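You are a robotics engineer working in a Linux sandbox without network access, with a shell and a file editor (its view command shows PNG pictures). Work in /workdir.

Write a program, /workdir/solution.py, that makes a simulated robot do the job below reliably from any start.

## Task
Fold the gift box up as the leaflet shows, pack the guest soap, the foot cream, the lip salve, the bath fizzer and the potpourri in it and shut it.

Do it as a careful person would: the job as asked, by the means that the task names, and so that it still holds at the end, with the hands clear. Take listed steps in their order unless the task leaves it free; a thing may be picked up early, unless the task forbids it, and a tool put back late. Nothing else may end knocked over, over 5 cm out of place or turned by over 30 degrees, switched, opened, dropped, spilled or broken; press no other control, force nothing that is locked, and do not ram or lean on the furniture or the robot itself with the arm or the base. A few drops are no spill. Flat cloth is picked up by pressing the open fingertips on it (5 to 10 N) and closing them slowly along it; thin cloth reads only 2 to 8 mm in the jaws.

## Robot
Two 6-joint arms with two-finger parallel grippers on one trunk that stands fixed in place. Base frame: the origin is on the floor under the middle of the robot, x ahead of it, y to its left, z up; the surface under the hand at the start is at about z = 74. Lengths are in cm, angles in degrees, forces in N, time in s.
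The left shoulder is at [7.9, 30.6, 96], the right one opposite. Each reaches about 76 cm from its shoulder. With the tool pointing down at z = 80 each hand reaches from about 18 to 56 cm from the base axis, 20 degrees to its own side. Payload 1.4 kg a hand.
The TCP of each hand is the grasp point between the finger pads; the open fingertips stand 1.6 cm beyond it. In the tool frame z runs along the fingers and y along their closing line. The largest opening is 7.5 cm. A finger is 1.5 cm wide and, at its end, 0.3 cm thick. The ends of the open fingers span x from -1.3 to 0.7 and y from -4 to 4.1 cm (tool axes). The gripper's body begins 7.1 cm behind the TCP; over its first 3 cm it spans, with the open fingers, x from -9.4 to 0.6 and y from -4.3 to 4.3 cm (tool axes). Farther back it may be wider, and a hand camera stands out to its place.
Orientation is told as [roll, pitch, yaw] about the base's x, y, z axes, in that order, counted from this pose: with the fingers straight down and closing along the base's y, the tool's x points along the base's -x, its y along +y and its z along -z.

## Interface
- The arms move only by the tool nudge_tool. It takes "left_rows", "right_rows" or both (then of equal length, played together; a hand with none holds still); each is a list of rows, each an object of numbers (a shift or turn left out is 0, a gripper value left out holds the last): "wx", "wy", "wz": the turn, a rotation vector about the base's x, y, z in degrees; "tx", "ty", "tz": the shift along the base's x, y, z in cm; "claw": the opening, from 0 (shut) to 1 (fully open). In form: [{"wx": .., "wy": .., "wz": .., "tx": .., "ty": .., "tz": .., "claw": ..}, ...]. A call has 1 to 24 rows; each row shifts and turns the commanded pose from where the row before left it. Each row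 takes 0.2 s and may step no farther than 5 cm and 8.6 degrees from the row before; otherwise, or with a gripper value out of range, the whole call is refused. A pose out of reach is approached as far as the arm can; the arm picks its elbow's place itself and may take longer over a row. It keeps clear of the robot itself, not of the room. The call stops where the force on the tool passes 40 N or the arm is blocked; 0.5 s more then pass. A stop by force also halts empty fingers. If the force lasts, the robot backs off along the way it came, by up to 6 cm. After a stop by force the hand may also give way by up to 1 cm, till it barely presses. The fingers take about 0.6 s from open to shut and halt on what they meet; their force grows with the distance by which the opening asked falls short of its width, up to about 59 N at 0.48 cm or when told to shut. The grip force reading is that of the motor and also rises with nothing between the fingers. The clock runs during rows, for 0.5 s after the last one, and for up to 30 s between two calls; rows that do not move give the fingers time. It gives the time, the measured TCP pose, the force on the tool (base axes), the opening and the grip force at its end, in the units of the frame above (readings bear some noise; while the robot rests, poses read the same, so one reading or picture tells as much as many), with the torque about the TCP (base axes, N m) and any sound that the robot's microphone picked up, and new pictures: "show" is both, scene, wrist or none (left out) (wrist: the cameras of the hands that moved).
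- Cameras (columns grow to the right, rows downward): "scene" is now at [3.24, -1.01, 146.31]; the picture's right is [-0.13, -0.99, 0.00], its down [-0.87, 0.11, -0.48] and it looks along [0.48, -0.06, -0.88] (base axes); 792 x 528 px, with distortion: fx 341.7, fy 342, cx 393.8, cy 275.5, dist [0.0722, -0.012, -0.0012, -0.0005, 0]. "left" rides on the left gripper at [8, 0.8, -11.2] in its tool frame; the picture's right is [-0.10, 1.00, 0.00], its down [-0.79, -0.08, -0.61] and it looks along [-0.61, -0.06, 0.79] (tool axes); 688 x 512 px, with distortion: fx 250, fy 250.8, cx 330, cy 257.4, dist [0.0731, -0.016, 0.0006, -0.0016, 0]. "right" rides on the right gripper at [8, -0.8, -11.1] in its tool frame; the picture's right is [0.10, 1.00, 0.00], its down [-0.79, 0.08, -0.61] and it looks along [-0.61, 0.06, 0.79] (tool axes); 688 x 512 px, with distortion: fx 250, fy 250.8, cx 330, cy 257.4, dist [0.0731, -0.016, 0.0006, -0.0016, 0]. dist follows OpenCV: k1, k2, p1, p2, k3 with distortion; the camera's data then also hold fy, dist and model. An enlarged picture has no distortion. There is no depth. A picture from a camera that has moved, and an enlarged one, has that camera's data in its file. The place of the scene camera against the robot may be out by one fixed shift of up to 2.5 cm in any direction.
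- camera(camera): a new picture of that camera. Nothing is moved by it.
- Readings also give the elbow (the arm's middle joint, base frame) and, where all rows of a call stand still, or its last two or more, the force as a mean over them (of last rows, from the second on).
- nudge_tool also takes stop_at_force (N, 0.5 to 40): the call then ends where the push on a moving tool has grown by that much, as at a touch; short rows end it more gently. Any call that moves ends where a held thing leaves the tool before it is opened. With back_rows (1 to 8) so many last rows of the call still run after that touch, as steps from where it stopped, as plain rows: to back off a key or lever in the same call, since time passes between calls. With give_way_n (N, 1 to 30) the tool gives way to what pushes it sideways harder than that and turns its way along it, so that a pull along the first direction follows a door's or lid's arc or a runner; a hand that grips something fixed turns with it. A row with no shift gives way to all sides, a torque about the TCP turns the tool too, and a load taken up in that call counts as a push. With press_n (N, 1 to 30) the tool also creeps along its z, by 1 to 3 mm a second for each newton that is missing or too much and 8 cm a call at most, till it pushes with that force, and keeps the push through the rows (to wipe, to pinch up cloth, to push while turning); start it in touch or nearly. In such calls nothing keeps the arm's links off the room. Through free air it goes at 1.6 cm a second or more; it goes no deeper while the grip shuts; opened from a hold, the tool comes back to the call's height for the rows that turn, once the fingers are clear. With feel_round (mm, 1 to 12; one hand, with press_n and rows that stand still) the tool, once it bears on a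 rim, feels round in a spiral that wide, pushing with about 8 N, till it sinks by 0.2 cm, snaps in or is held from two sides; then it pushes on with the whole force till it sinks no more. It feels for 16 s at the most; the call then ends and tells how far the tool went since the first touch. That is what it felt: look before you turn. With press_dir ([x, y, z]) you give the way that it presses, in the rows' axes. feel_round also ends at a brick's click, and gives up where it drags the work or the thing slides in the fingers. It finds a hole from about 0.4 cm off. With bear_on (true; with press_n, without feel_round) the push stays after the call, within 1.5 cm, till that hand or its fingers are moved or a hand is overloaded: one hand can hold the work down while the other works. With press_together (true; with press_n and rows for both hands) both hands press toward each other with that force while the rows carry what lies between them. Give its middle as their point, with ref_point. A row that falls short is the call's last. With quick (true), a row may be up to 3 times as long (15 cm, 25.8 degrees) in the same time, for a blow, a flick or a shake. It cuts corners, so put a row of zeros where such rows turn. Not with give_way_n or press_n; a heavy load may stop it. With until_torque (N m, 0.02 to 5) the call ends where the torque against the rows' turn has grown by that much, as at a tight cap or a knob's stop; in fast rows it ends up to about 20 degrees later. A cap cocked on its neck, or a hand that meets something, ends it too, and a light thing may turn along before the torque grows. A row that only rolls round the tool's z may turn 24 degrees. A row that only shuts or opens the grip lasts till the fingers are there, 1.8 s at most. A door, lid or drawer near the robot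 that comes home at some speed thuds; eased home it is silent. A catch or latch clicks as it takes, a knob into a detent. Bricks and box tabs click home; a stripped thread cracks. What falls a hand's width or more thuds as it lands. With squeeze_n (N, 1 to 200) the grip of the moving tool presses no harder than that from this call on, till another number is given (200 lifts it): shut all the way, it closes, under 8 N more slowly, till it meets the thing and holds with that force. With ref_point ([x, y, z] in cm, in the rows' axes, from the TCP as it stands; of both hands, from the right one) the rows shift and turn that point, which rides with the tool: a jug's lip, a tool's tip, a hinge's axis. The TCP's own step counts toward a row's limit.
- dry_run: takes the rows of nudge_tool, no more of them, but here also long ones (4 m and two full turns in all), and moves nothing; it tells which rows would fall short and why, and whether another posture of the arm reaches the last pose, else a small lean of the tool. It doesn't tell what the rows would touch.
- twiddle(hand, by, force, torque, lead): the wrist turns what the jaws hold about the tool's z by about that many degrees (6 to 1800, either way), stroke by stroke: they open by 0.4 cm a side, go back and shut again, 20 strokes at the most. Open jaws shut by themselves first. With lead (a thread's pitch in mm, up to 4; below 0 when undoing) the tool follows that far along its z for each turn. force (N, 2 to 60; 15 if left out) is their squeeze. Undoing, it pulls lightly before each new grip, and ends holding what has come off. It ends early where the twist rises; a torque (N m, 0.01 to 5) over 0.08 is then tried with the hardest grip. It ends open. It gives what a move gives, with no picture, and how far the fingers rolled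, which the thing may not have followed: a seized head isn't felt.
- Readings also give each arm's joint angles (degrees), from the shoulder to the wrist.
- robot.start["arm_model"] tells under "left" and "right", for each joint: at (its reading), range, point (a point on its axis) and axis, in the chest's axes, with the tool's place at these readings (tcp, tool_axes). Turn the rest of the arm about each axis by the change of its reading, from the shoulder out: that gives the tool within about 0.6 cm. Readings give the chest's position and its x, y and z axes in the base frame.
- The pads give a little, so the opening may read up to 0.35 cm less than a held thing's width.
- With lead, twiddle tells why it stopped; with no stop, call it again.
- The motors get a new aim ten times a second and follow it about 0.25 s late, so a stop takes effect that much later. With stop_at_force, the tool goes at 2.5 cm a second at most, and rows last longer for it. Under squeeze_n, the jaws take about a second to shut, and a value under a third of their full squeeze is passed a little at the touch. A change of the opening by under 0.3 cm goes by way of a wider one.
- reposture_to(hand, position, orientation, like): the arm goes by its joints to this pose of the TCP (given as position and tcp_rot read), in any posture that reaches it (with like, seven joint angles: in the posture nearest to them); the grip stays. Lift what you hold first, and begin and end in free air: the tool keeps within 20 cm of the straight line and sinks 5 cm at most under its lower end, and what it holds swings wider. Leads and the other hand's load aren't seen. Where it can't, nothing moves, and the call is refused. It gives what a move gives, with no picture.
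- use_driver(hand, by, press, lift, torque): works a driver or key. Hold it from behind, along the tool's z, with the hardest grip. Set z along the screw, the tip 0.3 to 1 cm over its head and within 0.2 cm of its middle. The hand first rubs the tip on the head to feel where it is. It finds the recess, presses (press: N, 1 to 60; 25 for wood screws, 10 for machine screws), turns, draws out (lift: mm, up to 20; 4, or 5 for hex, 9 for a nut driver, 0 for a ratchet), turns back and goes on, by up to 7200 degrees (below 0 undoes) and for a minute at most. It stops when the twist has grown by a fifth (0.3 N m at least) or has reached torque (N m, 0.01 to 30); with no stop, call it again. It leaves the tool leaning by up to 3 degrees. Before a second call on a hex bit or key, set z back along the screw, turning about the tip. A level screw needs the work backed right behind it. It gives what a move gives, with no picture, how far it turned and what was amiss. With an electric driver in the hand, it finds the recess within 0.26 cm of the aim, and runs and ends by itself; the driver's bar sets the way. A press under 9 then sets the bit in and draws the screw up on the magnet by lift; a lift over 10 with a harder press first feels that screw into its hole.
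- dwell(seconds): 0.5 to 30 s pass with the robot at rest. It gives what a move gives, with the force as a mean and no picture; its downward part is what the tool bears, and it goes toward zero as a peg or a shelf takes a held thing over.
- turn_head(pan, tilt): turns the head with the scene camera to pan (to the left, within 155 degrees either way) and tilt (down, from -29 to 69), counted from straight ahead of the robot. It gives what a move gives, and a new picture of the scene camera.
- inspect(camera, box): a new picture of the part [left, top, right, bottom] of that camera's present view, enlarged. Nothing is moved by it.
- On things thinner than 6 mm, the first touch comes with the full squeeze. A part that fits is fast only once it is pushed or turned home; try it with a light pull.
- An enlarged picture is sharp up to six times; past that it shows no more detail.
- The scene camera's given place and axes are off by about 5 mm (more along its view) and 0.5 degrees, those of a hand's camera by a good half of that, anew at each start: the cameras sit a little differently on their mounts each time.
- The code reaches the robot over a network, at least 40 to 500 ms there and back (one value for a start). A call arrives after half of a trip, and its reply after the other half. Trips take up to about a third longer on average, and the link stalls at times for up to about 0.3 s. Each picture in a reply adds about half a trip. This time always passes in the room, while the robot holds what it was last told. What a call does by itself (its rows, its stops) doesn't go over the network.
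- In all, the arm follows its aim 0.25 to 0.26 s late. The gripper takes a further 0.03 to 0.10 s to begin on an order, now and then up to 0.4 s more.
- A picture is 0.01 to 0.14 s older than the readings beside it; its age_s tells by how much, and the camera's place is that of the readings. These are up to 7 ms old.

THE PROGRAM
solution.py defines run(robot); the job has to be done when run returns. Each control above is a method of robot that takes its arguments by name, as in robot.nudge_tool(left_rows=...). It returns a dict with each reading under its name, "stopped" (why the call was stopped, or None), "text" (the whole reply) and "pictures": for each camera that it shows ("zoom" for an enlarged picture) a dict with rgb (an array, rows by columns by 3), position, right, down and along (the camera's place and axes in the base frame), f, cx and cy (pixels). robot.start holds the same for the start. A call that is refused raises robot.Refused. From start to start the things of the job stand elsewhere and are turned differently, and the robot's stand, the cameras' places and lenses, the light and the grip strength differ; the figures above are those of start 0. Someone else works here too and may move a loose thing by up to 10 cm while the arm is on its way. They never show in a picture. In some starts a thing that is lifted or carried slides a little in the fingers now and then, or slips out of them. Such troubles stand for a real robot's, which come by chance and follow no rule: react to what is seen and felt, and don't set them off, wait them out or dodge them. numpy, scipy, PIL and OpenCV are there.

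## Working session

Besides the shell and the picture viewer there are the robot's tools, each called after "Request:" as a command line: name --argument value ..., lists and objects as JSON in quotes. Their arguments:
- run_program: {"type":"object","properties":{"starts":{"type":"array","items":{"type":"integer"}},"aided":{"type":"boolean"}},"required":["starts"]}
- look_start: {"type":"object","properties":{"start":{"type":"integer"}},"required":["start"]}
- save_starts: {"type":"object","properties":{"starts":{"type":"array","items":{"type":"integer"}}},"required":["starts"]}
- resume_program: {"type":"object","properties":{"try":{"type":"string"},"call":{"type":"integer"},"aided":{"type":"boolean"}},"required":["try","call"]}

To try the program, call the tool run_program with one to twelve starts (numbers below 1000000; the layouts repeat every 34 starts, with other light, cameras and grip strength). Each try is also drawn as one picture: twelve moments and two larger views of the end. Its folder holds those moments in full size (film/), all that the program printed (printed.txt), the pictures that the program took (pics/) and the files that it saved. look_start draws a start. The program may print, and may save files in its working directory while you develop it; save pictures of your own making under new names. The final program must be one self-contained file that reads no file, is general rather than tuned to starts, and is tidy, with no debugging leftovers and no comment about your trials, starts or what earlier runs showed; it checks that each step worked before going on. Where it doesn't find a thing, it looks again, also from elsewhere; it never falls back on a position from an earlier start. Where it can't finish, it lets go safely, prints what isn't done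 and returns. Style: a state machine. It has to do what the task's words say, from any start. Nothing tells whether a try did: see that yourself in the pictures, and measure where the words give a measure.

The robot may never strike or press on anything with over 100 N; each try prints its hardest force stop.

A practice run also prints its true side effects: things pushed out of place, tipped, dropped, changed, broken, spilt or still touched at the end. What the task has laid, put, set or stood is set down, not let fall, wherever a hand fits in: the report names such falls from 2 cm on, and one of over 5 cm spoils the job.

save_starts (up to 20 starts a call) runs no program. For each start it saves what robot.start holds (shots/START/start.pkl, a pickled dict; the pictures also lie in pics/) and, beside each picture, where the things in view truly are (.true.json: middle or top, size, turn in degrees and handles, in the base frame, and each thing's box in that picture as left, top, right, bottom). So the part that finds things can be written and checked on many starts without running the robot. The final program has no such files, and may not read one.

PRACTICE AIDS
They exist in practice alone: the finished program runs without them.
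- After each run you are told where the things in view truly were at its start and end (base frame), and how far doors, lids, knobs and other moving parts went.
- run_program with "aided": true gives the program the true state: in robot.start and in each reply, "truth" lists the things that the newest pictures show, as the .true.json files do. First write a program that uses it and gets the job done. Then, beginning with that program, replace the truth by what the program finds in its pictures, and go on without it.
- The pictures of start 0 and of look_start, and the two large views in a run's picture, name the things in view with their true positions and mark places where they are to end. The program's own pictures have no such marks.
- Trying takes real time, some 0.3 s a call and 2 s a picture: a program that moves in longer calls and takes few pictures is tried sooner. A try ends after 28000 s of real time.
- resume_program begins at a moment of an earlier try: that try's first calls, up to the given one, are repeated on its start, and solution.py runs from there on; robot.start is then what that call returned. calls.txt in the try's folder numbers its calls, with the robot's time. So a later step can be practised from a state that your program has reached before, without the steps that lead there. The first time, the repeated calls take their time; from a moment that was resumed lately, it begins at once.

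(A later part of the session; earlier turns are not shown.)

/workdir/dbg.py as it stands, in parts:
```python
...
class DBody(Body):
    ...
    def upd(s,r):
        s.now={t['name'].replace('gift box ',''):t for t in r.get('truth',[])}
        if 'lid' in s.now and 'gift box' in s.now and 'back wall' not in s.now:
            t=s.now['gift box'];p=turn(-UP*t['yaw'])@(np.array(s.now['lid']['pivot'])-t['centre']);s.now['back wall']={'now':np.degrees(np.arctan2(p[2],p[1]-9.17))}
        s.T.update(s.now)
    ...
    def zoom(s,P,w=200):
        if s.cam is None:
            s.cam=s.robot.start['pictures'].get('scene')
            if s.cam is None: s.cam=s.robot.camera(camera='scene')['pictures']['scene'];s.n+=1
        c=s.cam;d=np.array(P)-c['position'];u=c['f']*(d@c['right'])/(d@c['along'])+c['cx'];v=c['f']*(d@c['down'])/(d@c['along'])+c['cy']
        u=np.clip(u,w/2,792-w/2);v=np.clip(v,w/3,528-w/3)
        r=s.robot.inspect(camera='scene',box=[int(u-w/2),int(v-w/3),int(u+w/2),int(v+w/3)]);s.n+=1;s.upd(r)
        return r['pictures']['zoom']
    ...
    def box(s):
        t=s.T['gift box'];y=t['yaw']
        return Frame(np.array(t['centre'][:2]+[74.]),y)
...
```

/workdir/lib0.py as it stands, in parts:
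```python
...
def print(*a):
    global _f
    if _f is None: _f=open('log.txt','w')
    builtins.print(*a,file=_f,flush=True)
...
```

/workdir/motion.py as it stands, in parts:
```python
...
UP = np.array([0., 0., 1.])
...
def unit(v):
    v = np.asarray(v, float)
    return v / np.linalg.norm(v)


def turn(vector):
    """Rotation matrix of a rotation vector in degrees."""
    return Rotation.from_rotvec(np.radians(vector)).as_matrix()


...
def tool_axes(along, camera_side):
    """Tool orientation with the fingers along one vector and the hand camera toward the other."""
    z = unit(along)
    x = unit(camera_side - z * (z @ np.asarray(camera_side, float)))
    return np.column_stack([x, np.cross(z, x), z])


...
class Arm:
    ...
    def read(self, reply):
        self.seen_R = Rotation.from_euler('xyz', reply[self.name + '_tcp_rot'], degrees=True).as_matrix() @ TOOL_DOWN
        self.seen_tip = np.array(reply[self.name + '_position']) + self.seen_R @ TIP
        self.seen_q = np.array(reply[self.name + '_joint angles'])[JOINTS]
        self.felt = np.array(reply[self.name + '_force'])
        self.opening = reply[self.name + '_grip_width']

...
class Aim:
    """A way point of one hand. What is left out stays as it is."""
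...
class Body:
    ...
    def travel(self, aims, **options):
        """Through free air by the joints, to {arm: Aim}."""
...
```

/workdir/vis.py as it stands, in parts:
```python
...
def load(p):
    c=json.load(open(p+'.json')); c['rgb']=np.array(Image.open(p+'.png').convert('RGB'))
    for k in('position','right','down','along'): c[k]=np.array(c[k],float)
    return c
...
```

View /workdir/pics/m.png

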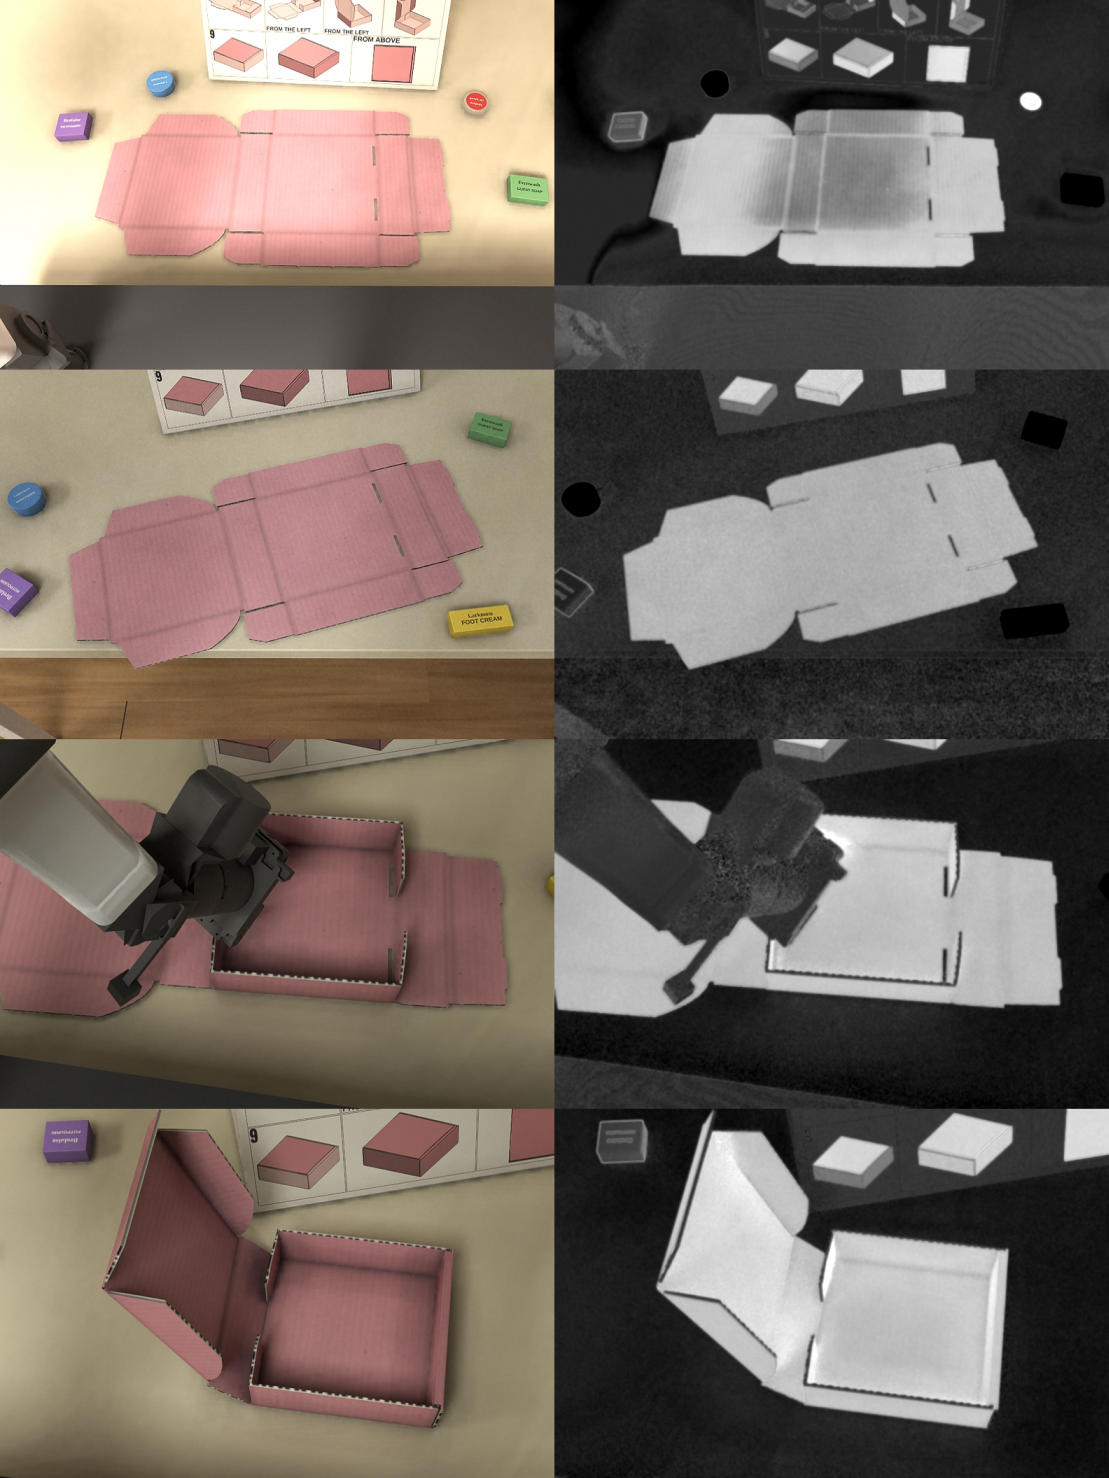

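```bash
cd /workdir; cat > sight.py <<'E'
import cv2
import numpy as np
from scipy.ndimage import map_coordinates
from scipy.optimize import least_squares
from motion import *

X, Y = np.eye(3)[:2]
TABLE = 74.
CARD = .3
HALF_WIDTH, HALF_DEPTH, WALL, LID = 8.66, 9.17, 5.08, 17.32
SIDE_END, FRONT_END, FLAP_END = 13.8, 19.85, 35.75


class Panel:
    """One panel of the flat blank. Its outline starts and ends on its hinge; 'cut' lists the edges that are cut."""

    def __init__(self, parent, outline, cut, mirror=(1, 1)):
        self.parent = parent
        self.corners = np.c_[np.array(outline) * mirror, np.zeros(len(outline))]
        spans = np.roll(self.corners, -1, 0) - self.corners
        self.outward = np.array([unit(np.cross(span, UP)) for span in spans])
        self.outward *= np.sign(self.outward[0] @ (self.corners[0] - self.corners.mean(0)))
        self.bounds = (self.outward * self.corners).sum(1)
        self.axis = np.cross(UP, self.outward[-1])
        marks = [(corner + span * t / np.linalg.norm(span), out, i in cut)
                 for i, (corner, span, out) in enumerate(zip(self.corners, spans, self.outward))
                 for t in np.arange(.4, np.linalg.norm(span) - .2, .6)]
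        self.marks, self.mark_outward, self.mark_cut = map(np.array, zip(*marks))


def strip(half_width, start, end):
    return [(-half_width, start), (-half_width, end), (half_width, end), (half_width, start)]


PANELS = {'base': Panel(None, strip(8.66, -9.17, 9.17), ()),
          'front': Panel('base', strip(8.8, -9.17, -14.26), (0, 2)),
          'top': Panel('front', strip(8.45, -14.26, -14.94), (0, 2)),
          'inner': Panel('top', strip(8.4, -14.94, -19.85), (0, 1, 2)),
          'back': Panel('base', strip(8.8, 9.17, 14.25), (0, 2)),
          'lid': Panel('back', strip(8.2, 14.25, 31.57), ()),
          'flap': Panel('lid', [(-7.7, 31.57), (-6.6, 35.75), (6.6, 35.75), (7.7, 31.57)], (0, 1, 2))}
for _place, _x in (('near', -1), ('far', 1)):
    PANELS[_place + ' side'] = Panel('base', [(8.66, -8.82), (13.8, -8.82), (13.8, 8.82), (8.66, 8.82)], (1,), (_x, 1))
    PANELS[_place + ' wing'] = Panel('lid', [(8.2, 15), (10.2, 15.9), (11.7, 17.5), (12.5, 19.6), (12.5, 29.1),
                                             (8.2, 30.7)], range(5), (_x, 1))
    for _end, _y in (('front', -1), ('back', 1)):
        PANELS[f'{_place} {_end} ear'] = Panel(_place + ' side', [(8.9, 8.82), (8.9, 14.65), (12.6, 14.65),
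                                                                  (13.65, 12.8), (13.65, 8.82)], range(4), (_x, _y))


class Shape:
    """The card with its hinges at given angles, in the frame of its base."""

    def __init__(self, angles):
        self.poses = {'base': (np.eye(3), UP * CARD / 2)}
        for name, panel in list(PANELS.items())[1:]:
            R, shift = self.poses[panel.parent]
            bent = R @ turn(panel.axis * angles[name]) if angles.get(name) else R
            self.poses[name] = bent, shift + (R - bent) @ panel.corners[0]

    def first_hit(self, eye, points):
        """How far behind each point the line of sight first meets the card (below 0: before it)."""
        rays, best = points - eye, np.full(len(points), np.inf)
        for name, panel in PANELS.items():
            R, shift = self.poses[name]
            start, along = (eye - shift) @ R, rays @ R
            t = (np.sign(start[2]) * CARD / 2 - start[2]) / (along[:, 2] + 1e-9)
            inside = ((start + t[:, None] * along) @ panel.outward.T <= panel.bounds + .1).all(1) & (t > 0)
            best[inside] = np.minimum(best, t)[inside]
        return (best - 1) * np.linalg.norm(rays, axis=1)

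    def outline(self, eye):
        """Points where the pink ends as seen from the eye, and the direction across the edge at each."""
        points, outward, lines, cut = [], [], [], []
        for name, panel in PANELS.items():
            R, shift = self.poses[name]
            marks, out = panel.marks @ R.T + shift, panel.mark_outward @ R.T
            facing = unit(eye - marks.mean(0)) @ R[:, 2]
            if abs(facing) > .06:
                points.append(marks + R[:, 2] * np.sign(facing) * CARD / 2)
                outward.append(out)
                lines.append(np.cross(out, R[:, 2]))
                cut.append(panel.mark_cut)
        points, outward, lines, cut = map(np.concatenate, (points, outward, lines, cut))
        view = (eye - points) / np.linalg.norm(eye - points, axis=1)[:, None]
        across = np.cross(lines, view)
        across *= (np.sign((across * outward).sum(1)) / np.linalg.norm(across, axis=1))[:, None]
        free = np.isinf(self.first_hit(eye, points + .45 * across))
        seen = (self.first_hit(eye, points) > -.4) & (free | cut & ((outward * view).sum(1) > .5))
        return points[seen], across[seen]


class Frame:
    """Where the box stands: x across it, away from the robot, y toward its lid."""

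    def __init__(self, x, y, yaw, hand):
        self.place, self.hand = np.array([x, y, yaw], float), hand
        self.centre = np.array([x, y, TABLE])
        self.axes = turn(UP * yaw) @ np.diag([1., hand, 1.])

    def moved(self, change):
        return Frame(*(self.place + change), self.hand)

    def at(self, points):
        return self.centre + np.asarray(points, float) @ self.axes.T

    def local(self, points):
        return (points - self.centre) @ self.axes

    def aim(self, tip=None, along=None, camera=None, width=None, force=None):
        return Aim(None if tip is None else self.at(tip),
                   None if along is None else tool_axes(self.axes @ along, self.axes @ camera),
                   width, None if force is None else self.axes @ force)


class Picture:
    """One picture with its camera and its colour maps."""

    def __init__(self, data, shift=(0, 0, 0)):
        self.rgb = data['rgb']
        self.eye = np.array(data['position'], float) + shift
        self.axes = np.array([data['right'], data['down'], data['along']], float)
        self.K = np.array([[data['f'], 0, data['cx']], [0, data.get('fy', data['f']), data['cy']], [0, 0, 1.]])
        self.dist = np.array(data.get('dist', np.zeros(5)), float)
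        red, green, blue = cv2.GaussianBlur(self.rgb.astype(np.float32), (0, 0), 1).transpose(2, 0, 1)
        self.light = (red + green + blue) / 3
        self.red, self.blue = (red - green) / (red + green + 20), (blue - green) / (blue + green + 20)
        glare = 1 + 2.5 * np.clip((red - 246) / 6, 0, 1) * np.clip((self.blue + .035) / .015, 0, 1)
        self.pink = np.clip((self.red * glare + np.minimum(0, self.blue + .05) - np.maximum(0, self.blue - .08)) / .14, 0, 1)

    def pixel(self, points):
        x, y, z = np.moveaxis((points - self.eye) @ self.axes.T, -1, 0)
        x, y = x / np.maximum(z, .1), y / np.maximum(z, .1)
        r = np.minimum(x * x + y * y, 3.5)
        k1, k2, p1, p2, k3 = self.dist
        s = 1 + r * (k1 + r * (k2 + r * k3)) + 2 * p1 * y + 2 * p2 * x
        return np.stack([x * s + p2 * r, y * s + p1 * r], -1) * np.diag(self.K)[:2] + self.K[:2, 2]

    def sample(self, image, points):
        return map_coordinates(image, np.moveaxis(self.pixel(points), -1, 0)[::-1], order=1, cval=np.nan)

    def contrast(self, points, across, gap=.15):
        """How much pinker it is inside the edge than outside."""
        return np.nan_to_num(self.sample(self.pink, points - gap * across) - self.sample(self.pink, points + gap * across))

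    def snap(self, points, across, reach):
        """For each point the nearest end of the pink in the picture: its pixel, direction and whether there is one."""
        steps = np.linspace(-reach, reach, 2 * int(reach / .05) + 1)
        drop = self.contrast(points[:, None] + steps[:, None] * across[:, None], across[:, None], .12)
        best = np.argmax(np.minimum(drop, .4) + .3 * drop - .12 * abs(steps) / reach, 1)
        near = np.maximum(drop, 0) ** 2 * (abs(steps - steps[best, None]) < .2)
        edge = points + across * (near @ steps / (near.sum(1) + 1e-9))[:, None]
        normal = (self.pixel(edge + .1 * across) - self.pixel(edge)) / .1
        found = drop[np.arange(len(best)), best] > .22
        return self.pixel(edge), normal / (normal ** 2).sum(1)[:, None], found

    def fit(self, place, values, points, across, reaches):
        """Adjust the values so that place(values, points) lies on the edges. Gives them and the share that fits."""
        for reach in reaches:
            at = place(values, points)
            pixel, normal, found = self.snap(at, place(values, points + across) - at, reach)
            result = least_squares(lambda v: ((self.pixel(place(v, points)) - pixel) * normal).sum(1) * found,
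                                   values, loss='cauchy', f_scale=reach / 6, max_nfev=15)
            values = result.x
        return values, np.mean(found & (abs(result.fun) < .2))
E
cat > t.py <<'E'
import pickle,time
from sight import *
from PIL import Image
np.set_printoptions(suppress=True,precision=2,linewidth=200)
res=[]
for n in range(10):
    o=pickle.load(open(f'runs/047_start{n}/out.pkl','rb'));T={t['name']:t for t in o['scene']['truth']}
    b=T['gift box'];yaw=b['yaw'];hand=1
    if abs(yaw)>90: yaw+=180;hand=-1
    f=Frame(*b['centre'][:2],yaw,hand);t=time.time();p=Picture(o['zoom'])
    P,A=Shape({}).outline(f.local(p.eye))
    def place(v,P): return f.at(P@turn(v[3:]).T)+v[:3]
    v,q=p.fit(place,np.zeros(6),P,A,[2,1,.5,.3])
    def place4(v,P): return f.at(P@turn(v[3]*UP).T)+v[:3]
    v4,q4=p.fit(place4,np.zeros(4),P,A,[2,1,.5,.3])
    print(n,v,round(q,2),v4,round(q4,2),len(P),round(time.time()-t,2))
    if n==3:
        im=cv2.resize(p.rgb,None,fx=2,fy=2)
        for u in p.pixel(place(v,P)): cv2.circle(im,tuple(np.round(2*u+.5).astype(int)),1,(0,0,255),-1)
        Image.fromarray(im[150:850,100:1500]).save('pics/m.png')
E
python3 t.py
```

```text
0 [-0.73 -0.65  2.07 -0.05  0.27  0.58] 0.93 [-0.67 -0.65  1.97  0.6 ] 0.91 285 0.09
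1 [0.15 1.43 1.94 0.84 0.01 0.31] 0.87 [ 0.07  1.54  2.1  -0.03] 0.83 286 0.1
2 [-0.57  0.9   2.46  0.51  0.29  0.01] 0.92 [-0.57  0.97  2.39 -0.23] 0.92 278 0.09
3 [ 0.   -0.37  1.93  0.38  0.03 -0.67] 0.88 [-0.   -0.31  1.97 -0.87] 0.87 286 0.09
4 [-0.46 -0.01  2.05  0.22  0.25  0.19] 0.87 [-0.44  0.03  2.04  0.05] 0.86 285 0.09
5 [-0.08 -0.22  2.4  -0.41  1.   -0.13] 0.94 [ 0.09 -0.18  1.97  0.  ] 0.93 268 0.09
6 [-0.51 -0.34  2.62  0.33  0.05  0.45] 0.88 [-0.53 -0.3   2.63  0.26] 0.89 286 0.09
7 [-0.07  1.08  2.5  -0.75 -0.2   0.02] 0.86 [-0.09  1.21  2.46  0.4 ] 0.89 286 0.09
8 [ 0.02  0.97  1.84  0.76  0.04 -0.17] 0.92 [ 0.01  1.07  1.86 -0.45] 0.94 267 0.09
9 [-0.35 -0.    2.18  0.36 -0.09  0.15] 0.86 [-0.39  0.04  2.25 -0.02] 0.86 286 0.1
```

View /workdir/pics/m.png

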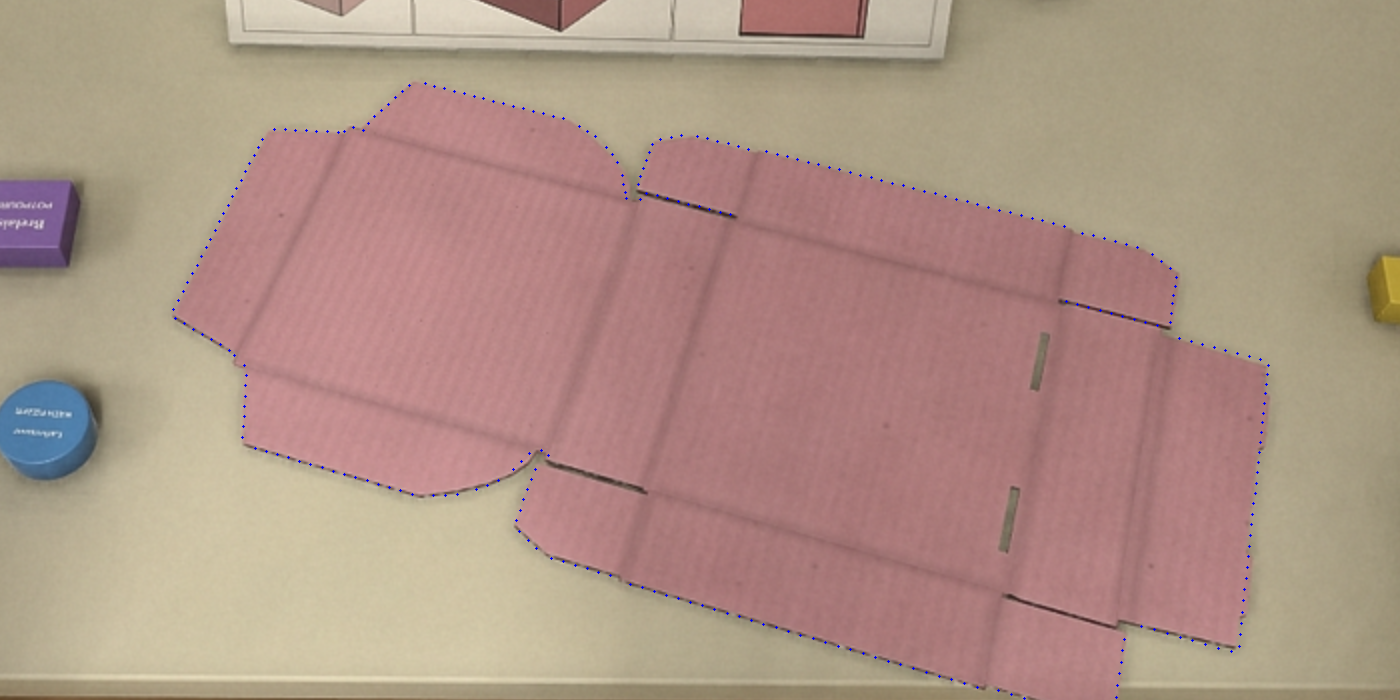

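```bash
cd /workdir
cat > solution.py <<'E'
import sys; sys.path.insert(0,'/workdir')
from steps import *
import pickle
def run(robot):
    b=DBody(robot);L,R=b.left,b.right;out=[]
    home=lambda a:Aim([21,45*a.side,100],turn(UP*45*a.side)@TOOL_DOWN)
    b.travel({a:home(a) for a in b.arms})
    r0=robot.turn_head(pan=0,tilt=60);b.upd(r0);b.cam=r0['pictures']['scene']
    z0=b.zoom(b.box().at(0,8,0),360)
    for a in b.arms:
        s=a.side
        for p,z,x in (([38,12*s,92],[0,0,-1],[-1,s,0]),([38,5*s,82],[0,0,-1],[-1,s,0]),([38,5*s,82],[.5,-.5*s,-1],[-1,s,0]),([38,9*s,82],[0,0,-1],[-1,0,0]),([38,9*s,82],[.2,-.7*s,-1],[-1,0,0]),([47,10*s,82],[0,0,-1],[0,s,0]),([30,5*s,82],[0,-.3*s,-1],[0,s,0]),([38,5*s,82],[0,0,-1],[-1,s,0])):
            b.travel({a:Aim(p,tool_axes(z,x),0)},show='wrist')
            out.append((a.name,b.reply,b.zoom(p,120)))
        b.travel({a:home(a)})
    pickle.dump((r0,z0,out),open('out.pkl','wb'))
E
```

```text
(no output)
```

Request:
run_program --starts '[35,69,9,5]' --aided true

```text
start 35: the program ran to its end; ended at 61 s after 37 calls; force stops 0; side effects: none; picture: runs/048_start35/film.png
truly, at the start (base frame, cm): gift box middle [37.3, 1.4, 74.1], turned 5.0 degrees; guest soap middle [28.0, -28.6, 75.0], turned 35.0 degrees; gift box inside top [37.3, 1.6, 74.3], turned 5.0 degrees; foot cream middle [46.4, -26.6, 75.0], turned -51.0 degrees; lip salve middle [44.1, -41.9, 74.8], turned 8.0 degrees; bath fizzer middle [41.1, 45.9, 75.0], turned -169.0 degrees; potpourri middle [58.6, 37.3, 75.0], turned 101.0 degrees; gift box lid flap middle [34.3, 35.0, 74.1], turned to 0.0 degrees (shut 90.0, open 0.0); gift box lid middle [35.3, 24.3, 74.1], turned to 0.0 degrees (shut 90.0, open 0.0);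 gift box right lid wing middle [45.4, 25.5, 74.1], turned to 0.0 degrees (shut 90.0, open 0.0); gift box left lid wing middle [25.1, 23.7, 74.1], turned to 0.0 degrees (shut 90.0, open 0.0); gift box inner wall middle [38.8, -15.9, 74.1], turned to 0.0 degrees (shut 90.0, open 0.0); gift box back wall middle [36.2, 13.1, 74.1], turned to -0.0 degrees (shut 90.0, open 0.0); gift box left front ear middle [27.1, -11.2, 74.1], turned to -0.0 degrees (shut 90.0, open 0.0); gift box right back ear middle [47.4, 14.1, 74.1], turned to 0.0 degrees (shut 90.0, open 0.0); gift box wall top middle [38.5, -13.1, 74.1], turned to -0.0 degrees (shut 90.0, open 0.0)
truly, at the end (base frame, cm): gift box middle [37.3, 1.4, 74.1], turned 5.0 degrees; guest soap middle [28.0, -28.6, 75.0], turned 35.0 degrees; gift box inside top [37.3, 1.6, 74.3], turned 5.0 degrees; foot cream middle [46.4, -26.6, 75.0], turned -51.0 degrees; lip salve middle [44.1, -41.9, 74.8], turned 8.0 degrees; bath fizzer middle [41.1, 45.9, 75.0], turned -169.0 degrees; potpourri middle [58.6, 37.3, 75.0], turned 101.0 degrees; gift box lid flap middle [34.3, 35.0, 74.1], turned to 0.0 degrees (shut 90.0, open 0.0); gift box left lid wing middle [25.1, 23.7, 74.1], turned to 0.0 degrees (shut 90.0, open 0.0); gift box lid middle [35.3, 24.3, 74.1], turned to 0.0 degrees (shut 90.0, open 0.0); gift box right lid wing middle [45.4, 25.5, 74.1], turned to 0.0 degrees (shut 90.0, open 0.0); gift box left back ear middle [25.1, 12.1, 74.1], turned to 0.0 degrees (shut 90.0, open 0.0); gift box inner wall middle [38.8, -15.9, 74.1], turned to 0.0 degrees (shut 90.0, open 0.0); gift box left front ear middle [27.1, -11.2, 74.1], turned to -0.0 degrees (shut 90.0, open 0.0); gift box back wall middle [36.2, 13.1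, 74.1], turned to -0.0 degrees (shut 90.0, open 0.0)
truly, parts that move: gift box lid flap turns from 90 (shut) to 0 (open) degrees: 0 at the start, 0 to 0 on the way, 0 at the end; gift box lid turns from 90 (shut) to 0 (open) degrees: 0 at the start, 0 to 0 on the way, 0 at the end; gift box right lid wing turns from 90 (shut) to 0 (open) degrees: 0 at the start, 0 to 0 on the way, 0 at the end; gift box left lid wing turns from 90 (shut) to 0 (open) degrees: 0 at the start, 0 to 0 on the way, 0 at the end; gift box inner wall turns from 90 (shut) to 0 (open) degrees: 0 at the start, 0 to 0 on the way, 0 at the end; gift box back wall turns from 90 (shut) to 0 (open) degrees: -0 at the start, -0 to -0 on the way, -0 at the end; gift box left front ear turns from 90 (shut) to 0 (open) degrees: -0 at the start, -0 to -0 on the way, -0 at the end; gift box right back ear turns from 90 (shut) to 0 (open) degrees: 0 at the start, 0 to 0 on the way, 0 at the end

start 69: the program ran to its end; ended at 51 s after 37 calls; force stops 0; side effects: none; picture: runs/048_start69/film.png
truly, at the start (base frame, cm): gift box middle [37.3, 1.4, 74.1], turned 5.0 degrees; guest soap middle [28.0, -28.6, 75.0], turned 35.0 degrees; gift box inside top [37.3, 1.6, 74.3], turned 5.0 degrees; foot cream middle [46.4, -26.6, 75.0], turned -51.0 degrees; lip salve middle [44.1, -41.9, 74.8], turned 8.0 degrees; bath fizzer middle [41.1, 45.9, 75.0], turned -169.0 degrees; potpourri middle [58.6, 37.3, 75.0], turned 101.0 degrees; gift box left front ear middle [27.1, -11.2, 74.1], turned to -0.0 degrees (shut 90.0, open 0.0); gift box inner wall middle [38.8, -15.9, 74.1], turned to 0.0 degrees (shut 90.0, open 0.0); gift box wall top middle [38.5, -13.1, 74.1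], turned to -0.0 degrees (shut 90.0, open 0.0); gift box back wall middle [36.2, 13.1, 74.1], turned to -0.0 degrees (shut 90.0, open 0.0); gift box left back ear middle [25.1, 12.1, 74.1], turned to 0.0 degrees (shut 90.0, open 0.0); gift box front wall middle [38.3, -10.2, 74.1], turned to -0.0 degrees (shut 90.0, open 0.0); gift box lid middle [35.3, 24.3, 74.1], turned to 0.0 degrees (shut 90.0, open 0.0); gift box left lid wing middle [25.1, 23.7, 74.1], turned to 0.0 degrees (shut 90.0, open 0.0); gift box left side middle [26.1, 0.5, 74.1], turned to 0.0 degrees (shut 90.0, open 0.0)
truly, at the end (base frame, cm): gift box middle [37.3, 1.4, 74.1], turned 5.0 degrees; guest soap middle [28.0, -28.6, 75.0], turned 35.0 degrees; gift box inside top [37.3, 1.6, 74.3], turned 5.0 degrees; foot cream middle [46.4, -26.6, 75.0], turned -51.0 degrees; lip salve middle [44.1, -41.9, 74.8], turned 8.0 degrees; bath fizzer middle [41.1, 45.9, 75.0], turned -169.0 degrees; potpourri middle [58.6, 37.3, 75.0], turned 101.0 degrees; gift box lid flap middle [34.3, 35.0, 74.1], turned to 0.0 degrees (shut 90.0, open 0.0); gift box left lid wing middle [25.1, 23.7, 74.1], turned to 0.0 degrees (shut 90.0, open 0.0); gift box lid middle [35.3, 24.3, 74.1], turned to 0.0 degrees (shut 90.0, open 0.0); gift box right lid wing middle [45.4, 25.5, 74.1], turned to 0.0 degrees (shut 90.0, open 0.0); gift box left back ear middle [25.1, 12.1, 74.1], turned to 0.0 degrees (shut 90.0, open 0.0); gift box inner wall middle [38.8, -15.9, 74.1], turned to 0.0 degrees (shut 90.0, open 0.0); gift box left front ear middle [27.1, -11.2, 74.1], turned to -0.0 degrees (shut 90.0, open 0.0); gift box back wall middle [36.2, 13.1, 74.1], turned to -0.0 degrees (shut 90.0, open 0.0)
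truly, parts that move: gift box left front ear turns from 90 (shut) to 0 (open) degrees: -0 at the start, -0 to -0 on the way, -0 at the end; gift box inner wall turns from 90 (shut) to 0 (open) degrees: 0 at the start, 0 to 0 on the way, 0 at the end; gift box wall top turns from 90 (shut) to 0 (open) degrees: -0 at the start, -0 to -0 on the way, -0 at the end; gift box back wall turns from 90 (shut) to 0 (open) degrees: -0 at the start, -0 to -0 on the way, -0 at the end; gift box left back ear turns from 90 (shut) to 0 (open) degrees: 0 at the start, 0 to 0 on the way, 0 at the end; gift box front wall turns from 90 (shut) to 0 (open) degrees: -0 at the start, -0 to -0 on the way, -0 at the end; gift box lid turns from 90 (shut) to 0 (open) degrees: 0 at the start, 0 to 0 on the way, 0 at the end; gift box left lid wing turns from 90 (shut) to 0 (open) degrees: 0 at the start, 0 to 0 on the way, 0 at the end

start 9: the program ran to its end; ended at 64 s after 37 calls; force stops 0; side effects: none; picture: runs/048_start9/film.png
truly, at the start (base frame, cm): gift box middle [42.5, -7.5, 74.1], turned -1.0 degrees; guest soap middle [50.3, -32.5, 75.0], turned 91.0 degrees; gift box inside top [42.5, -7.4, 74.3], turned -1.0 degrees; foot cream middle [28.8, -29.9, 75.0], turned -88.0 degrees; lip salve middle [36.9, -38.0, 74.8], turned -151.0 degrees; bath fizzer middle [32.7, 35.5, 75.0], turned -148.0 degrees; potpourri middle [57.0, 28.7, 75.0], turned -102.0 degrees; gift box left back ear middle [31.6, 4.4, 74.1], turned to 0.0 degrees (shut 90.0, open 0.0); gift box left side middle [31.3, -7.3, 74.1], turned to 0.0 degrees (shut 90.0, open 0.0); gift box left lid wing middle [32.8, 16.0, 74.1], turned to 0.0 degrees (shut 90.0, open 0.0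); gift box back wall middle [42.8, 4.2, 74.1], turned to -0.0 degrees (shut 90.0, open 0.0); gift box lid middle [43.0, 15.4, 74.1], turned to 0.0 degrees (shut 90.0, open 0.0); gift box left front ear middle [31.1, -19.0, 74.1], turned to -0.0 degrees (shut 90.0, open 0.0); gift box right back ear middle [54.0, 3.9, 74.1], turned to 0.0 degrees (shut 90.0, open 0.0); gift box front wall middle [42.3, -19.3, 74.1], turned to -0.0 degrees (shut 90.0, open 0.0); gift box lid flap middle [43.2, 26.1, 74.1], turned to 0.0 degrees (shut 90.0, open 0.0)
truly, at the end (base frame, cm): gift box middle [42.5, -7.5, 74.1], turned -1.0 degrees; guest soap middle [50.3, -32.5, 75.0], turned 91.0 degrees; gift box inside top [42.5, -7.4, 74.3], turned -1.0 degrees; foot cream middle [28.8, -29.9, 75.0], turned -88.0 degrees; lip salve middle [36.9, -38.0, 74.8], turned -151.0 degrees; bath fizzer middle [32.7, 35.5, 75.0], turned -148.0 degrees; potpourri middle [57.0, 28.7, 75.0], turned -102.0 degrees; gift box left front ear middle [31.1, -19.0, 74.1], turned to -0.0 degrees (shut 90.0, open 0.0); gift box inner wall middle [42.1, -25.0, 74.1], turned to 0.0 degrees (shut 90.0, open 0.0); gift box lid flap middle [43.2, 26.1, 74.1], turned to 0.0 degrees (shut 90.0, open 0.0); gift box wall top middle [42.2, -22.1, 74.1], turned to -0.0 degrees (shut 90.0, open 0.0); gift box left lid wing middle [32.8, 16.0, 74.1], turned to 0.0 degrees (shut 90.0, open 0.0); gift box front wall middle [42.3, -19.3, 74.1], turned to -0.0 degrees (shut 90.0, open 0.0)
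truly, parts that move: gift box left back ear turns from 90 (shut) to 0 (open) degrees: 0 at the start, 0 to 0 on the way, 0 at the end; gift box left side turns from 90 (shut) to 0 (open) degrees: 0 at the start, 0 to 0 on the way, 0 at the end; gift box left lid wing turns from 90 (shut) to 0 (open) degrees: 0 at the start, 0 to 0 on the way, 0 at the end; gift box back wall turns from 90 (shut) to 0 (open) degrees: -0 at the start, -0 to -0 on the way, -0 at the end; gift box lid turns from 90 (shut) to 0 (open) degrees: 0 at the start, 0 to 0 on the way, 0 at the end; gift box left front ear turns from 90 (shut) to 0 (open) degrees: -0 at the start, -0 to -0 on the way, -0 at the end; gift box right back ear turns from 90 (shut) to 0 (open) degrees: 0 at the start, 0 to 0 on the way, 0 at the end; gift box front wall turns from 90 (shut) to 0 (open) degrees: -0 at the start, -0 to -0 on the way, -0 at the end

start 5: the program ran to its end; ended at 53 s after 37 calls; force stops 0; side effects: none; picture: runs/048_start5/film.png
truly, at the start (base frame, cm): gift box middle [35.4, 1.1, 74.1], turned -1.0 degrees; guest soap middle [33.6, -31.7, 75.0], turned -98.0 degrees; gift box inside top [35.4, 1.2, 74.3], turned -1.0 degrees; foot cream middle [50.8, -44.2, 75.0], turned -55.0 degrees; lip salve middle [50.1, -25.9, 74.8], turned 77.0 degrees; bath fizzer middle [54.4, 30.8, 75.0], turned 106.0 degrees; potpourri middle [45.3, 44.3, 75.0], turned -86.0 degrees; gift box back wall middle [35.6, 12.8, 74.1], turned to -0.0 degrees (shut 90.0, open 0.0); gift box left back ear middle [24.4, 12.9, 74.1], turned to 0.0 degrees (shut 90.0, open 0.0); gift box left side middle [24.2, 1.2, 74.1], turned to 0.0 degrees (shut 90.0, open 0.0); gift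 box lid middle [35.8, 24.0, 74.1], turned to 0.0 degrees (shut 90.0, open 0.0); gift box left lid wing middle [25.6, 24.5, 74.1], turned to 0.0 degrees (shut 90.0, open 0.0); gift box inner wall middle [35.2, -16.4, 74.1], turned to 0.0 degrees (shut 90.0, open 0.0); gift box wall top middle [35.2, -13.6, 74.1], turned to -0.0 degrees (shut 90.0, open 0.0); gift box right back ear middle [46.8, 12.6, 74.1], turned to 0.0 degrees (shut 90.0, open 0.0); gift box left front ear middle [24.1, -10.5, 74.1], turned to -0.0 degrees (shut 90.0, open 0.0)
truly, at the end (base frame, cm): gift box middle [35.4, 1.1, 74.1], turned -1.0 degrees; guest soap middle [33.6, -31.7, 75.0], turned -98.0 degrees; gift box inside top [35.4, 1.2, 74.3], turned -1.0 degrees; foot cream middle [50.8, -44.2, 75.0], turned -55.0 degrees; lip salve middle [50.1, -25.9, 74.8], turned 77.0 degrees; bath fizzer middle [54.4, 30.8, 75.0], turned 106.0 degrees; potpourri middle [45.3, 44.3, 75.0], turned -86.0 degrees; gift box lid flap middle [35.9, 34.7, 74.1], turned to 0.0 degrees (shut 90.0, open 0.0); gift box left lid wing middle [25.6, 24.5, 74.1], turned to 0.0 degrees (shut 90.0, open 0.0); gift box lid middle [35.8, 24.0, 74.1], turned to 0.0 degrees (shut 90.0, open 0.0); gift box left back ear middle [24.4, 12.9, 74.1], turned to 0.0 degrees (shut 90.0, open 0.0); gift box right lid wing middle [46.0, 24.2, 74.1], turned to 0.0 degrees (shut 90.0, open 0.0); gift box inner wall middle [35.2, -16.4, 74.1], turned to 0.0 degrees (shut 90.0, open 0.0); gift box back wall middle [35.6, 12.8, 74.1], turned to -0.0 degrees (shut 90.0, open 0.0); gift box left front ear middle [24.1, -10.5, 74.1], turned to -0.0 degrees (shut 90.0, open 0.0); gift box wall top middle [35.2, -13.6, 74.1], turned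 to -0.0 degrees (shut 90.0, open 0.0)
truly, parts that move: gift box back wall turns from 90 (shut) to 0 (open) degrees: -0 at the start, -0 to -0 on the way, -0 at the end; gift box left back ear turns from 90 (shut) to 0 (open) degrees: 0 at the start, 0 to 0 on the way, 0 at the end; gift box left side turns from 90 (shut) to 0 (open) degrees: 0 at the start, 0 to 0 on the way, 0 at the end; gift box lid turns from 90 (shut) to 0 (open) degrees: 0 at the start, 0 to 0 on the way, 0 at the end; gift box left lid wing turns from 90 (shut) to 0 (open) degrees: 0 at the start, 0 to 0 on the way, 0 at the end; gift box inner wall turns from 90 (shut) to 0 (open) degrees: 0 at the start, 0 to 0 on the way, 0 at the end; gift box wall top turns from 90 (shut) to 0 (open) degrees: -0 at the start, -0 to -0 on the way, -0 at the end; gift box right back ear turns from 90 (shut) to 0 (open) degrees: 0 at the start, 0 to 0 on the way, 0 at the end
```

```bash
cd /workdir; cat > t.py <<'E'
import pickle,time
from sight import *
from PIL import Image
np.set_printoptions(suppress=True,precision=1,linewidth=200)
ims=[];D={}
for n in (35,69,9,5):
    r0,z0,out=pickle.load(open(f'runs/048_start{n}/out.pkl','rb'));T={t['name']:t for t in r0['truth']}
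    b=T['gift box'];d=np.subtract(T['gift box lid flap']['centre'],b['centre']);yaw=np.degrees(np.arctan2(-d[0],d[1]))
    f=Frame(*b['centre'][:2],yaw,1);D[n]=[]
    for name,r,z in out:
        p=Picture(r['pictures'][name])
        R=Rotation.from_euler('xyz',r[name+'_tcp_rot'],degrees=True).as_matrix()@TOOL_DOWN;tip=r[name+'_position']+R@TIP
        P,A=Shape({}).outline(f.local(p.eye));P,A=f.at(P),A@f.axes.T
        ok=p.sample(p.light,P)>np.percentile(p.light,60)*.45;P,A=P[ok],A[ok]
        def place(v,P): return (P-tip-v[:3])@turn(v[3:])+tip
        v,q=p.fit(place,np.zeros(6),P,A,[3,2,1,.5,.3])
        D[n].append((name,r[name+'_joint angles'],v,q))
        print(n,name[0],np.array(r[name+'_joint angles'])[JOINTS].astype(int),v[:3],v[3:],'tool',v[:3]@R,v[3:]@R,round(q,2),len(P))
        if n==35 and name=='right':
            im=p.rgb.copy()
            for u in p.pixel(place(v,P)): cv2.circle(im,tuple(np.round(u).astype(int)),2,(0,0,255),-1)
            cv2.circle(im,tuple(np.round(p.pixel(tip)).astype(int)),3,(0,255,0),-1)
            ims.append(cv2.resize(im,None,fx=.55,fy=.55,interpolation=cv2.INTER_AREA))
Image.fromarray(np.vstack([np.hstack(ims[:4]),np.hstack(ims[4:])])).save('pics/m.png')
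E
python3 t.py | sed 's/\[ */[/g; s/  */ /g'
```

```text
35 l [30 30 75 73 89 -14] [0. 0.7 -0.1] [2.8 1.4 -1.6] tool [0.5 0.5 0.1] [-1. 3. 1.6] 0.89 175
35 l [38 43 76 59 89 -6] [0.2 1.1 -0.1] [3.2 1. -1.5] tool [0.6 1. 0.1] [-1.5 2.9 1.5] 0.88 145
35 l [36 17 125 2 85 -7] [0.2 0.9 -1.1] [3.7 1.4 -0.9] tool [1. 0.8 0.6] [-0.8 3.6 1.6] 0.91 152
35 l [30 37 87 55 89 30] [0.2 0.8 -0.3] [2.3 2.6 -1.7] tool [-0.2 0.8 0.2] [-2.3 2.6 1.7] 0.86 125
35 l [17 23 119 15 60 25] [0.3 0.5 -1.2] [2.1 2.3 -1.7] tool [-0.2 1.1 0.7] [-2. 2.9 0.4] 0.79 136
35 l [30 51 62 66 89 -59] [0.7 0.7 -0.6] [2.4 2.7 -1.4] tool [0.7 0.7 0.6] [2.7 2.4 1.4] 0.76 141
35 l [44 19 116 33 78 -44] [0.8 1.3 -0.5] [3.2 1. -1. ] tool [1.4 0.8 0.1] [1.3 3.3 0.6] 0.93 118
35 l [38 44 75 59 90 -6] [0.2 0.8 -0.2] [2.9 0.8 -2. ] tool [0.5 0.7 0.2] [-1.5 2.6 2. ] 0.84 153
35 r [30 30 75 73 89 -14] [0.4 -0.3 -0.4] [-2.5 0.9 -0.2] tool [-0. -0.5 0.4] [1.1 2.4 0.2] 0.9 238
35 r [38 44 75 59 89 -6] [0.6 -0.5 -0.5] [-2.7 0.5 -0.3] tool [-0. -0.7 0.5] [1.5 2.2 0.3] 0.9 176
35 r [36 17 125 2 85 -7] [0.6 -0.2 -0.9] [-2.6 1.4 -0.7] tool [0.3 -0.6 0.9] [1.1 2.8 0. ] 0.87 223
35 r [30 37 87 54 90 30] [0.7 -0.2 -0.1] [-3. 2.6 -0.5] tool [-0.7 -0.2 0.1] [3. 2.6 0.5] 0.76 121
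35 r [17 23 119 15 60 25] [0.4 -0.1 -0.8] [-2.3 2.2 -0.6] tool [-0.3 -0.5 0.7] [2.5 1.5 1.4] 0.78 176
35 r [30 51 63 65 89 -59] [0.2 -0.2 -0.3] [-2.2 0.2 -0.2] tool [0.2 -0.2 0.3] [-0.2 2.2 0.2] 0.82 157
35 r [44 19 115 33 78 -44] [0.7 -0.5 -0.6] [-3. 1.3 -0.4] tool [0.7 -0.7 0.4] [-1.1 3. 0.7] 0.9 139
35 r [38 44 76 59 90 -6] [0.5 -0.3 -0.6] [-2.5 0.4 0.2] tool [-0.2 -0.6 0.6] [1.5 2.1 -0.2] 0.9 178
69 l [31 30 75 73 89 -13] [0.2 0.3 0.4] [2.7 1.9 -1.7] tool [0.1 0.3 -0.4] [-0.6 3.3 1.7] 0.88 170
69 l [38 43 75 59 89 -6] [0.2 0.7 0.4] [2.9 1. -1.8] tool [0.3 0.7 -0.4] [-1.3 2.8 1.8] 0.87 139
69 l [36 17 125 2 85 -7] [-0. 0.8 -0.5] [3.7 1.3 -1.2] tool [0.8 0.5 0.1] [-0.6 3.5 2. ] 0.89 148
69 l [30 37 86 55 90 30] [0.5 0.5 0.3] [2.2 2.5 -1.8] tool [-0.5 0.5 -0.3] [-2.2 2.5 1.8] 0.87 122
69 l [17 23 120 14 60 25] [0.4 0.5 -0.5] [2. 2.1 -1.6] tool [-0.3 0.7 0.2] [-2. 2.6 0.5] 0.81 132
69 l [30 51 62 65 89 -59] [0.4 0.5 -0.1] [2.7 3.1 -1.6] tool [0.5 0.4 0.1] [3.1 2.7 1.6] 0.79 131
69 l [44 19 115 33 78 -44] [0.6 1.2 0.1] [3.4 1.3 -1.2] tool [1.2 0.6 -0.4] [1.6 3.4 0.8] 0.94 113
69 l [38 44 75 60 90 -6] [0.2 0.5 0.3] [2.8 1. -2.1] tool [0.2 0.4 -0.3] [-1.3 2.7 2.1] 0.84 144
69 r [31 30 76 73 90 -13] [-0. -0.5 0.2] [-2. 0.7 -0.2] tool [0.4 -0.3 -0.2] [0.9 1.9 0.2] 0.92 238
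69 r [38 44 75 60 90 -6] [0.2 -0.6 0.1] [-2.2 0.2 -0.3] tool [0.3 -0.5 -0.1] [1.4 1.7 0.3] 0.91 181
69 r [36 17 125 2 85 -7] [0.1 -0.5 -0.7] [-2. 1. -0.6] tool [0.6 -0.4 0.4] [0.9 2.2 0.1] 0.87 223
69 r [30 37 86 55 90 30] [0.2 0. 0.5] [-2.6 1.9 -0.5] tool [-0.2 0. -0.5] [2.6 1.9 0.5] 0.79 121
69 r [17 23 119 15 60 25] [-0.1 -0.2 -0.3] [-1.9 1.8 -0.6] tool [0.1 -0.3 0.1] [2.1 1.1 1.2] 0.82 179
69 r [30 51 62 65 89 -59] [0.3 -0.4 0.1] [-2. 1. -0.2] tool [0.4 -0.3 -0.1] [-1. 2. 0.2] 0.83 180
69 r [44 18 116 33 78 -44] [0.6 -1. -0.1] [-2.5 1.1 -0.4] tool [1. -0.6 -0.2] [-0.9 2.5 0.7] 0.93 136
69 r [38 44 75 59 90 -6] [0. -0.4 0.1] [-2.1 0.3 0. ] tool [0.3 -0.3 -0.1] [1.3 1.7 -0. ] 0.91 181
9 l [31 30 75 73 90 -13] [-0. -1. -0.6] [-1.3 -2. -1. ] tool [-0.7 -0.7 0.6] [-0.5 -2.4 0.9] 0.86 207
9 l [38 44 75 59 90 -6] [0. -0.8 -0.7] [-1.5 -2.1 -0.8] tool [-0.6 -0.5 0.7] [-0.4 -2.6 0.8] 0.8 176
9 l [36 17 125 2 85 -7] [0. -0.9 0.2] [-0.5 -2.2 -0.9] tool [-0.7 -0.6 0.2] [-0.5 -1.9 1.4] 0.83 197
9 l [30 38 86 55 90 29] [0.3 -0.6 -0.5] [-1.4 -1.8 -1.2] tool [-0.3 -0.6 0.5] [1.4 -1.8 1.2] 0.88 187
9 l [17 23 119 15 61 25] [0.3 -0.5 -0.1] [-0.3 -2.8 -0.7] tool [-0.2 -0.4 0.4] [0.7 -1.9 2.1] 0.82 220
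9 l [30 51 63 65 90 -59] [-0.2 -0.8 -0.5] [-1.6 -1.7 -0.5] tool [-0.8 -0.2 0.5] [-1.7 -1.6 0.5] 0.92 136
9 l [44 19 116 32 78 -44] [-0.1 -1.1 -0.1] [-1.3 -1.4 -0.3] tool [-1. -0.1 0.4] [-1.3 -1.3 0.7] 0.86 125
9 l [38 44 75 59 90 -6] [-0.1 -1. -0.7] [-1.6 -2.3 -1.1] tool [-0.6 -0.8 0.7] [-0.5 -2.7 1.1] 0.79 174
9 r [31 30 76 73 89 -13] [0.2 0.3 0.3] [-1.7 -0.4 3.1] tool [-0.3 0.1 -0.3] [1.5 1. -3.1] 0.86 195
9 r [38 43 76 59 89 -5] [0.2 0. 0.1] [-1.8 -1.1 2.9] tool [-0.2 -0.1 -0.1] [2.1 0.5 -2.9] 0.88 142
9 r [36 17 125 2 85 -6] [-0.1 -0.2 0. ] [-3. -1.3 2. ] tool [0.1 -0.1 -0.1] [1.3 1.3 -3.4] 0.86 180
9 r [30 37 87 55 90 30] [0.2 0.1 0.2] [-1.9 -0.6 3.1] tool [-0.2 0.1 -0.2] [1.9 -0.6 -3.1] 0.81 218
9 r [17 23 119 15 60 25] [-0. 0.1 -0.2] [-2.3 -1.5 2. ] tool [0. -0. 0.2] [1.9 -0.1 -2.9] 0.86 202
9 r [30 51 62 65 89 -59] [0.2 0.2 0.3] [-1.5 -0. 3. ] tool [-0.2 -0.2 -0.3] [0. 1.5 -3. ] 0.81 141
9 r [44 19 115 33 78 -44] [0.3 -0.4 0.3] [-2.2 -1. 2.9] tool [0.3 -0.3 -0.4] [0.2 2.2 -3. ] 0.87 120
9 r [38 44 76 59 90 -6] [0.1 0.4 0.1] [-1.7 -1.3 3.3] tool [-0.3 0.2 -0.1] [2.1 0.3 -3.3] 0.89 148
5 l [30 30 75 73 90 -14] [-0. 0.2 -0.2] [0.8 1. -1.9] tool [0.2 0.1 0.2] [0.2 1.2 1.9] 0.92 172
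5 l [38 44 75 59 90 -6] [0.1 0.6 -0.2] [1. 0.8 -2. ] tool [0.3 0.5 0.2] [-0.1 1.3 2. ] 0.84 142
5 l [36 17 125 2 85 -6] [0.2 0.5 -0.8] [1.9 0.3 -2.4] tool [0.6 0.5 0.5] [0.4 1.6 2.6] 0.9 129
5 l [30 38 86 55 90 30] [0.1 0.2 -0.3] [0.8 1.1 -1.9] tool [-0.1 0.2 0.3] [-0.8 1.1 1.9] 0.89 124
5 l [17 23 119 15 60 25] [0.1 0.1 -0.6] [1.1 0.5 -1.5] tool [-0.1 0.4 0.5] [-0.9 1.3 1. ] 0.88 127
5 l [30 51 63 65 90 -59] [0.2 0.2 -0.5] [0.4 1.5 -1.9] tool [0.2 0.2 0.5] [1.5 0.4 1.9] 0.81 125
5 l [44 19 116 33 78 -44] [0.4 0.9 -0.5] [1.2 0.3 -1.6] tool [1. 0.4 0.2] [0.7 1.2 1.5] 0.97 120
5 l [38 43 76 59 89 -6] [0.1 0.4 -0.3] [0.9 0.6 -2.4] tool [0.2 0.3 0.3] [-0.2 1.1 2.4] 0.86 140
5 r [31 30 75 73 90 -14] [-0.1 0.4 0.3] [-0.4 -2.5 -2.8] tool [-0.2 0.3 -0.3] [2.1 -1.4 2.8] 0.92 235
5 r [39 44 75 59 90 -5] [-0.2 0.3 0.2] [-0.2 -2.9 -2.8] tool [-0.1 0.4 -0.2] [2.2 -1.9 2.8] 0.96 159
5 r [36 17 125 2 85 -6] [-0.4 0.2 0.5] [0.9 -0.9 -2.6] tool [-0.2 0.4 -0.5] [1.5 -1.3 2.1] 0.9 192
5 r [30 38 86 55 90 30] [0.2 0.5 0.3] [-0.9 -1.7 -2.6] tool [-0.2 0.5 -0.3] [0.9 -1.7 2.6] 0.84 115
5 r [17 23 119 15 60 25] [0.1 0.1 0.1] [-0.5 -0.1 -2.4] tool [-0.1 0.2 -0. ] [0.8 -1.5 1.8] 0.8 167
5 r [30 51 62 65 90 -59] [-0.4 0.1 0.8] [0. -3.7 -2.9] tool [-0.1 0.4 -0.8] [3.7 -0. 2.9] 0.78 167
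5 r [44 19 116 32 78 -44] [0. 0.1 0.4] [-0.2 -1.1 -2.9] tool [-0.2 -0. -0.3] [1.9 0.2 2.5] 0.9 151
5 r [38 43 76 59 90 -6] [-0.3 0.5 0.2] [-0.1 -3. -2.4] tool [-0.1 0.6 -0.2] [2.2 -2.1 2.4] 0.96 159
```

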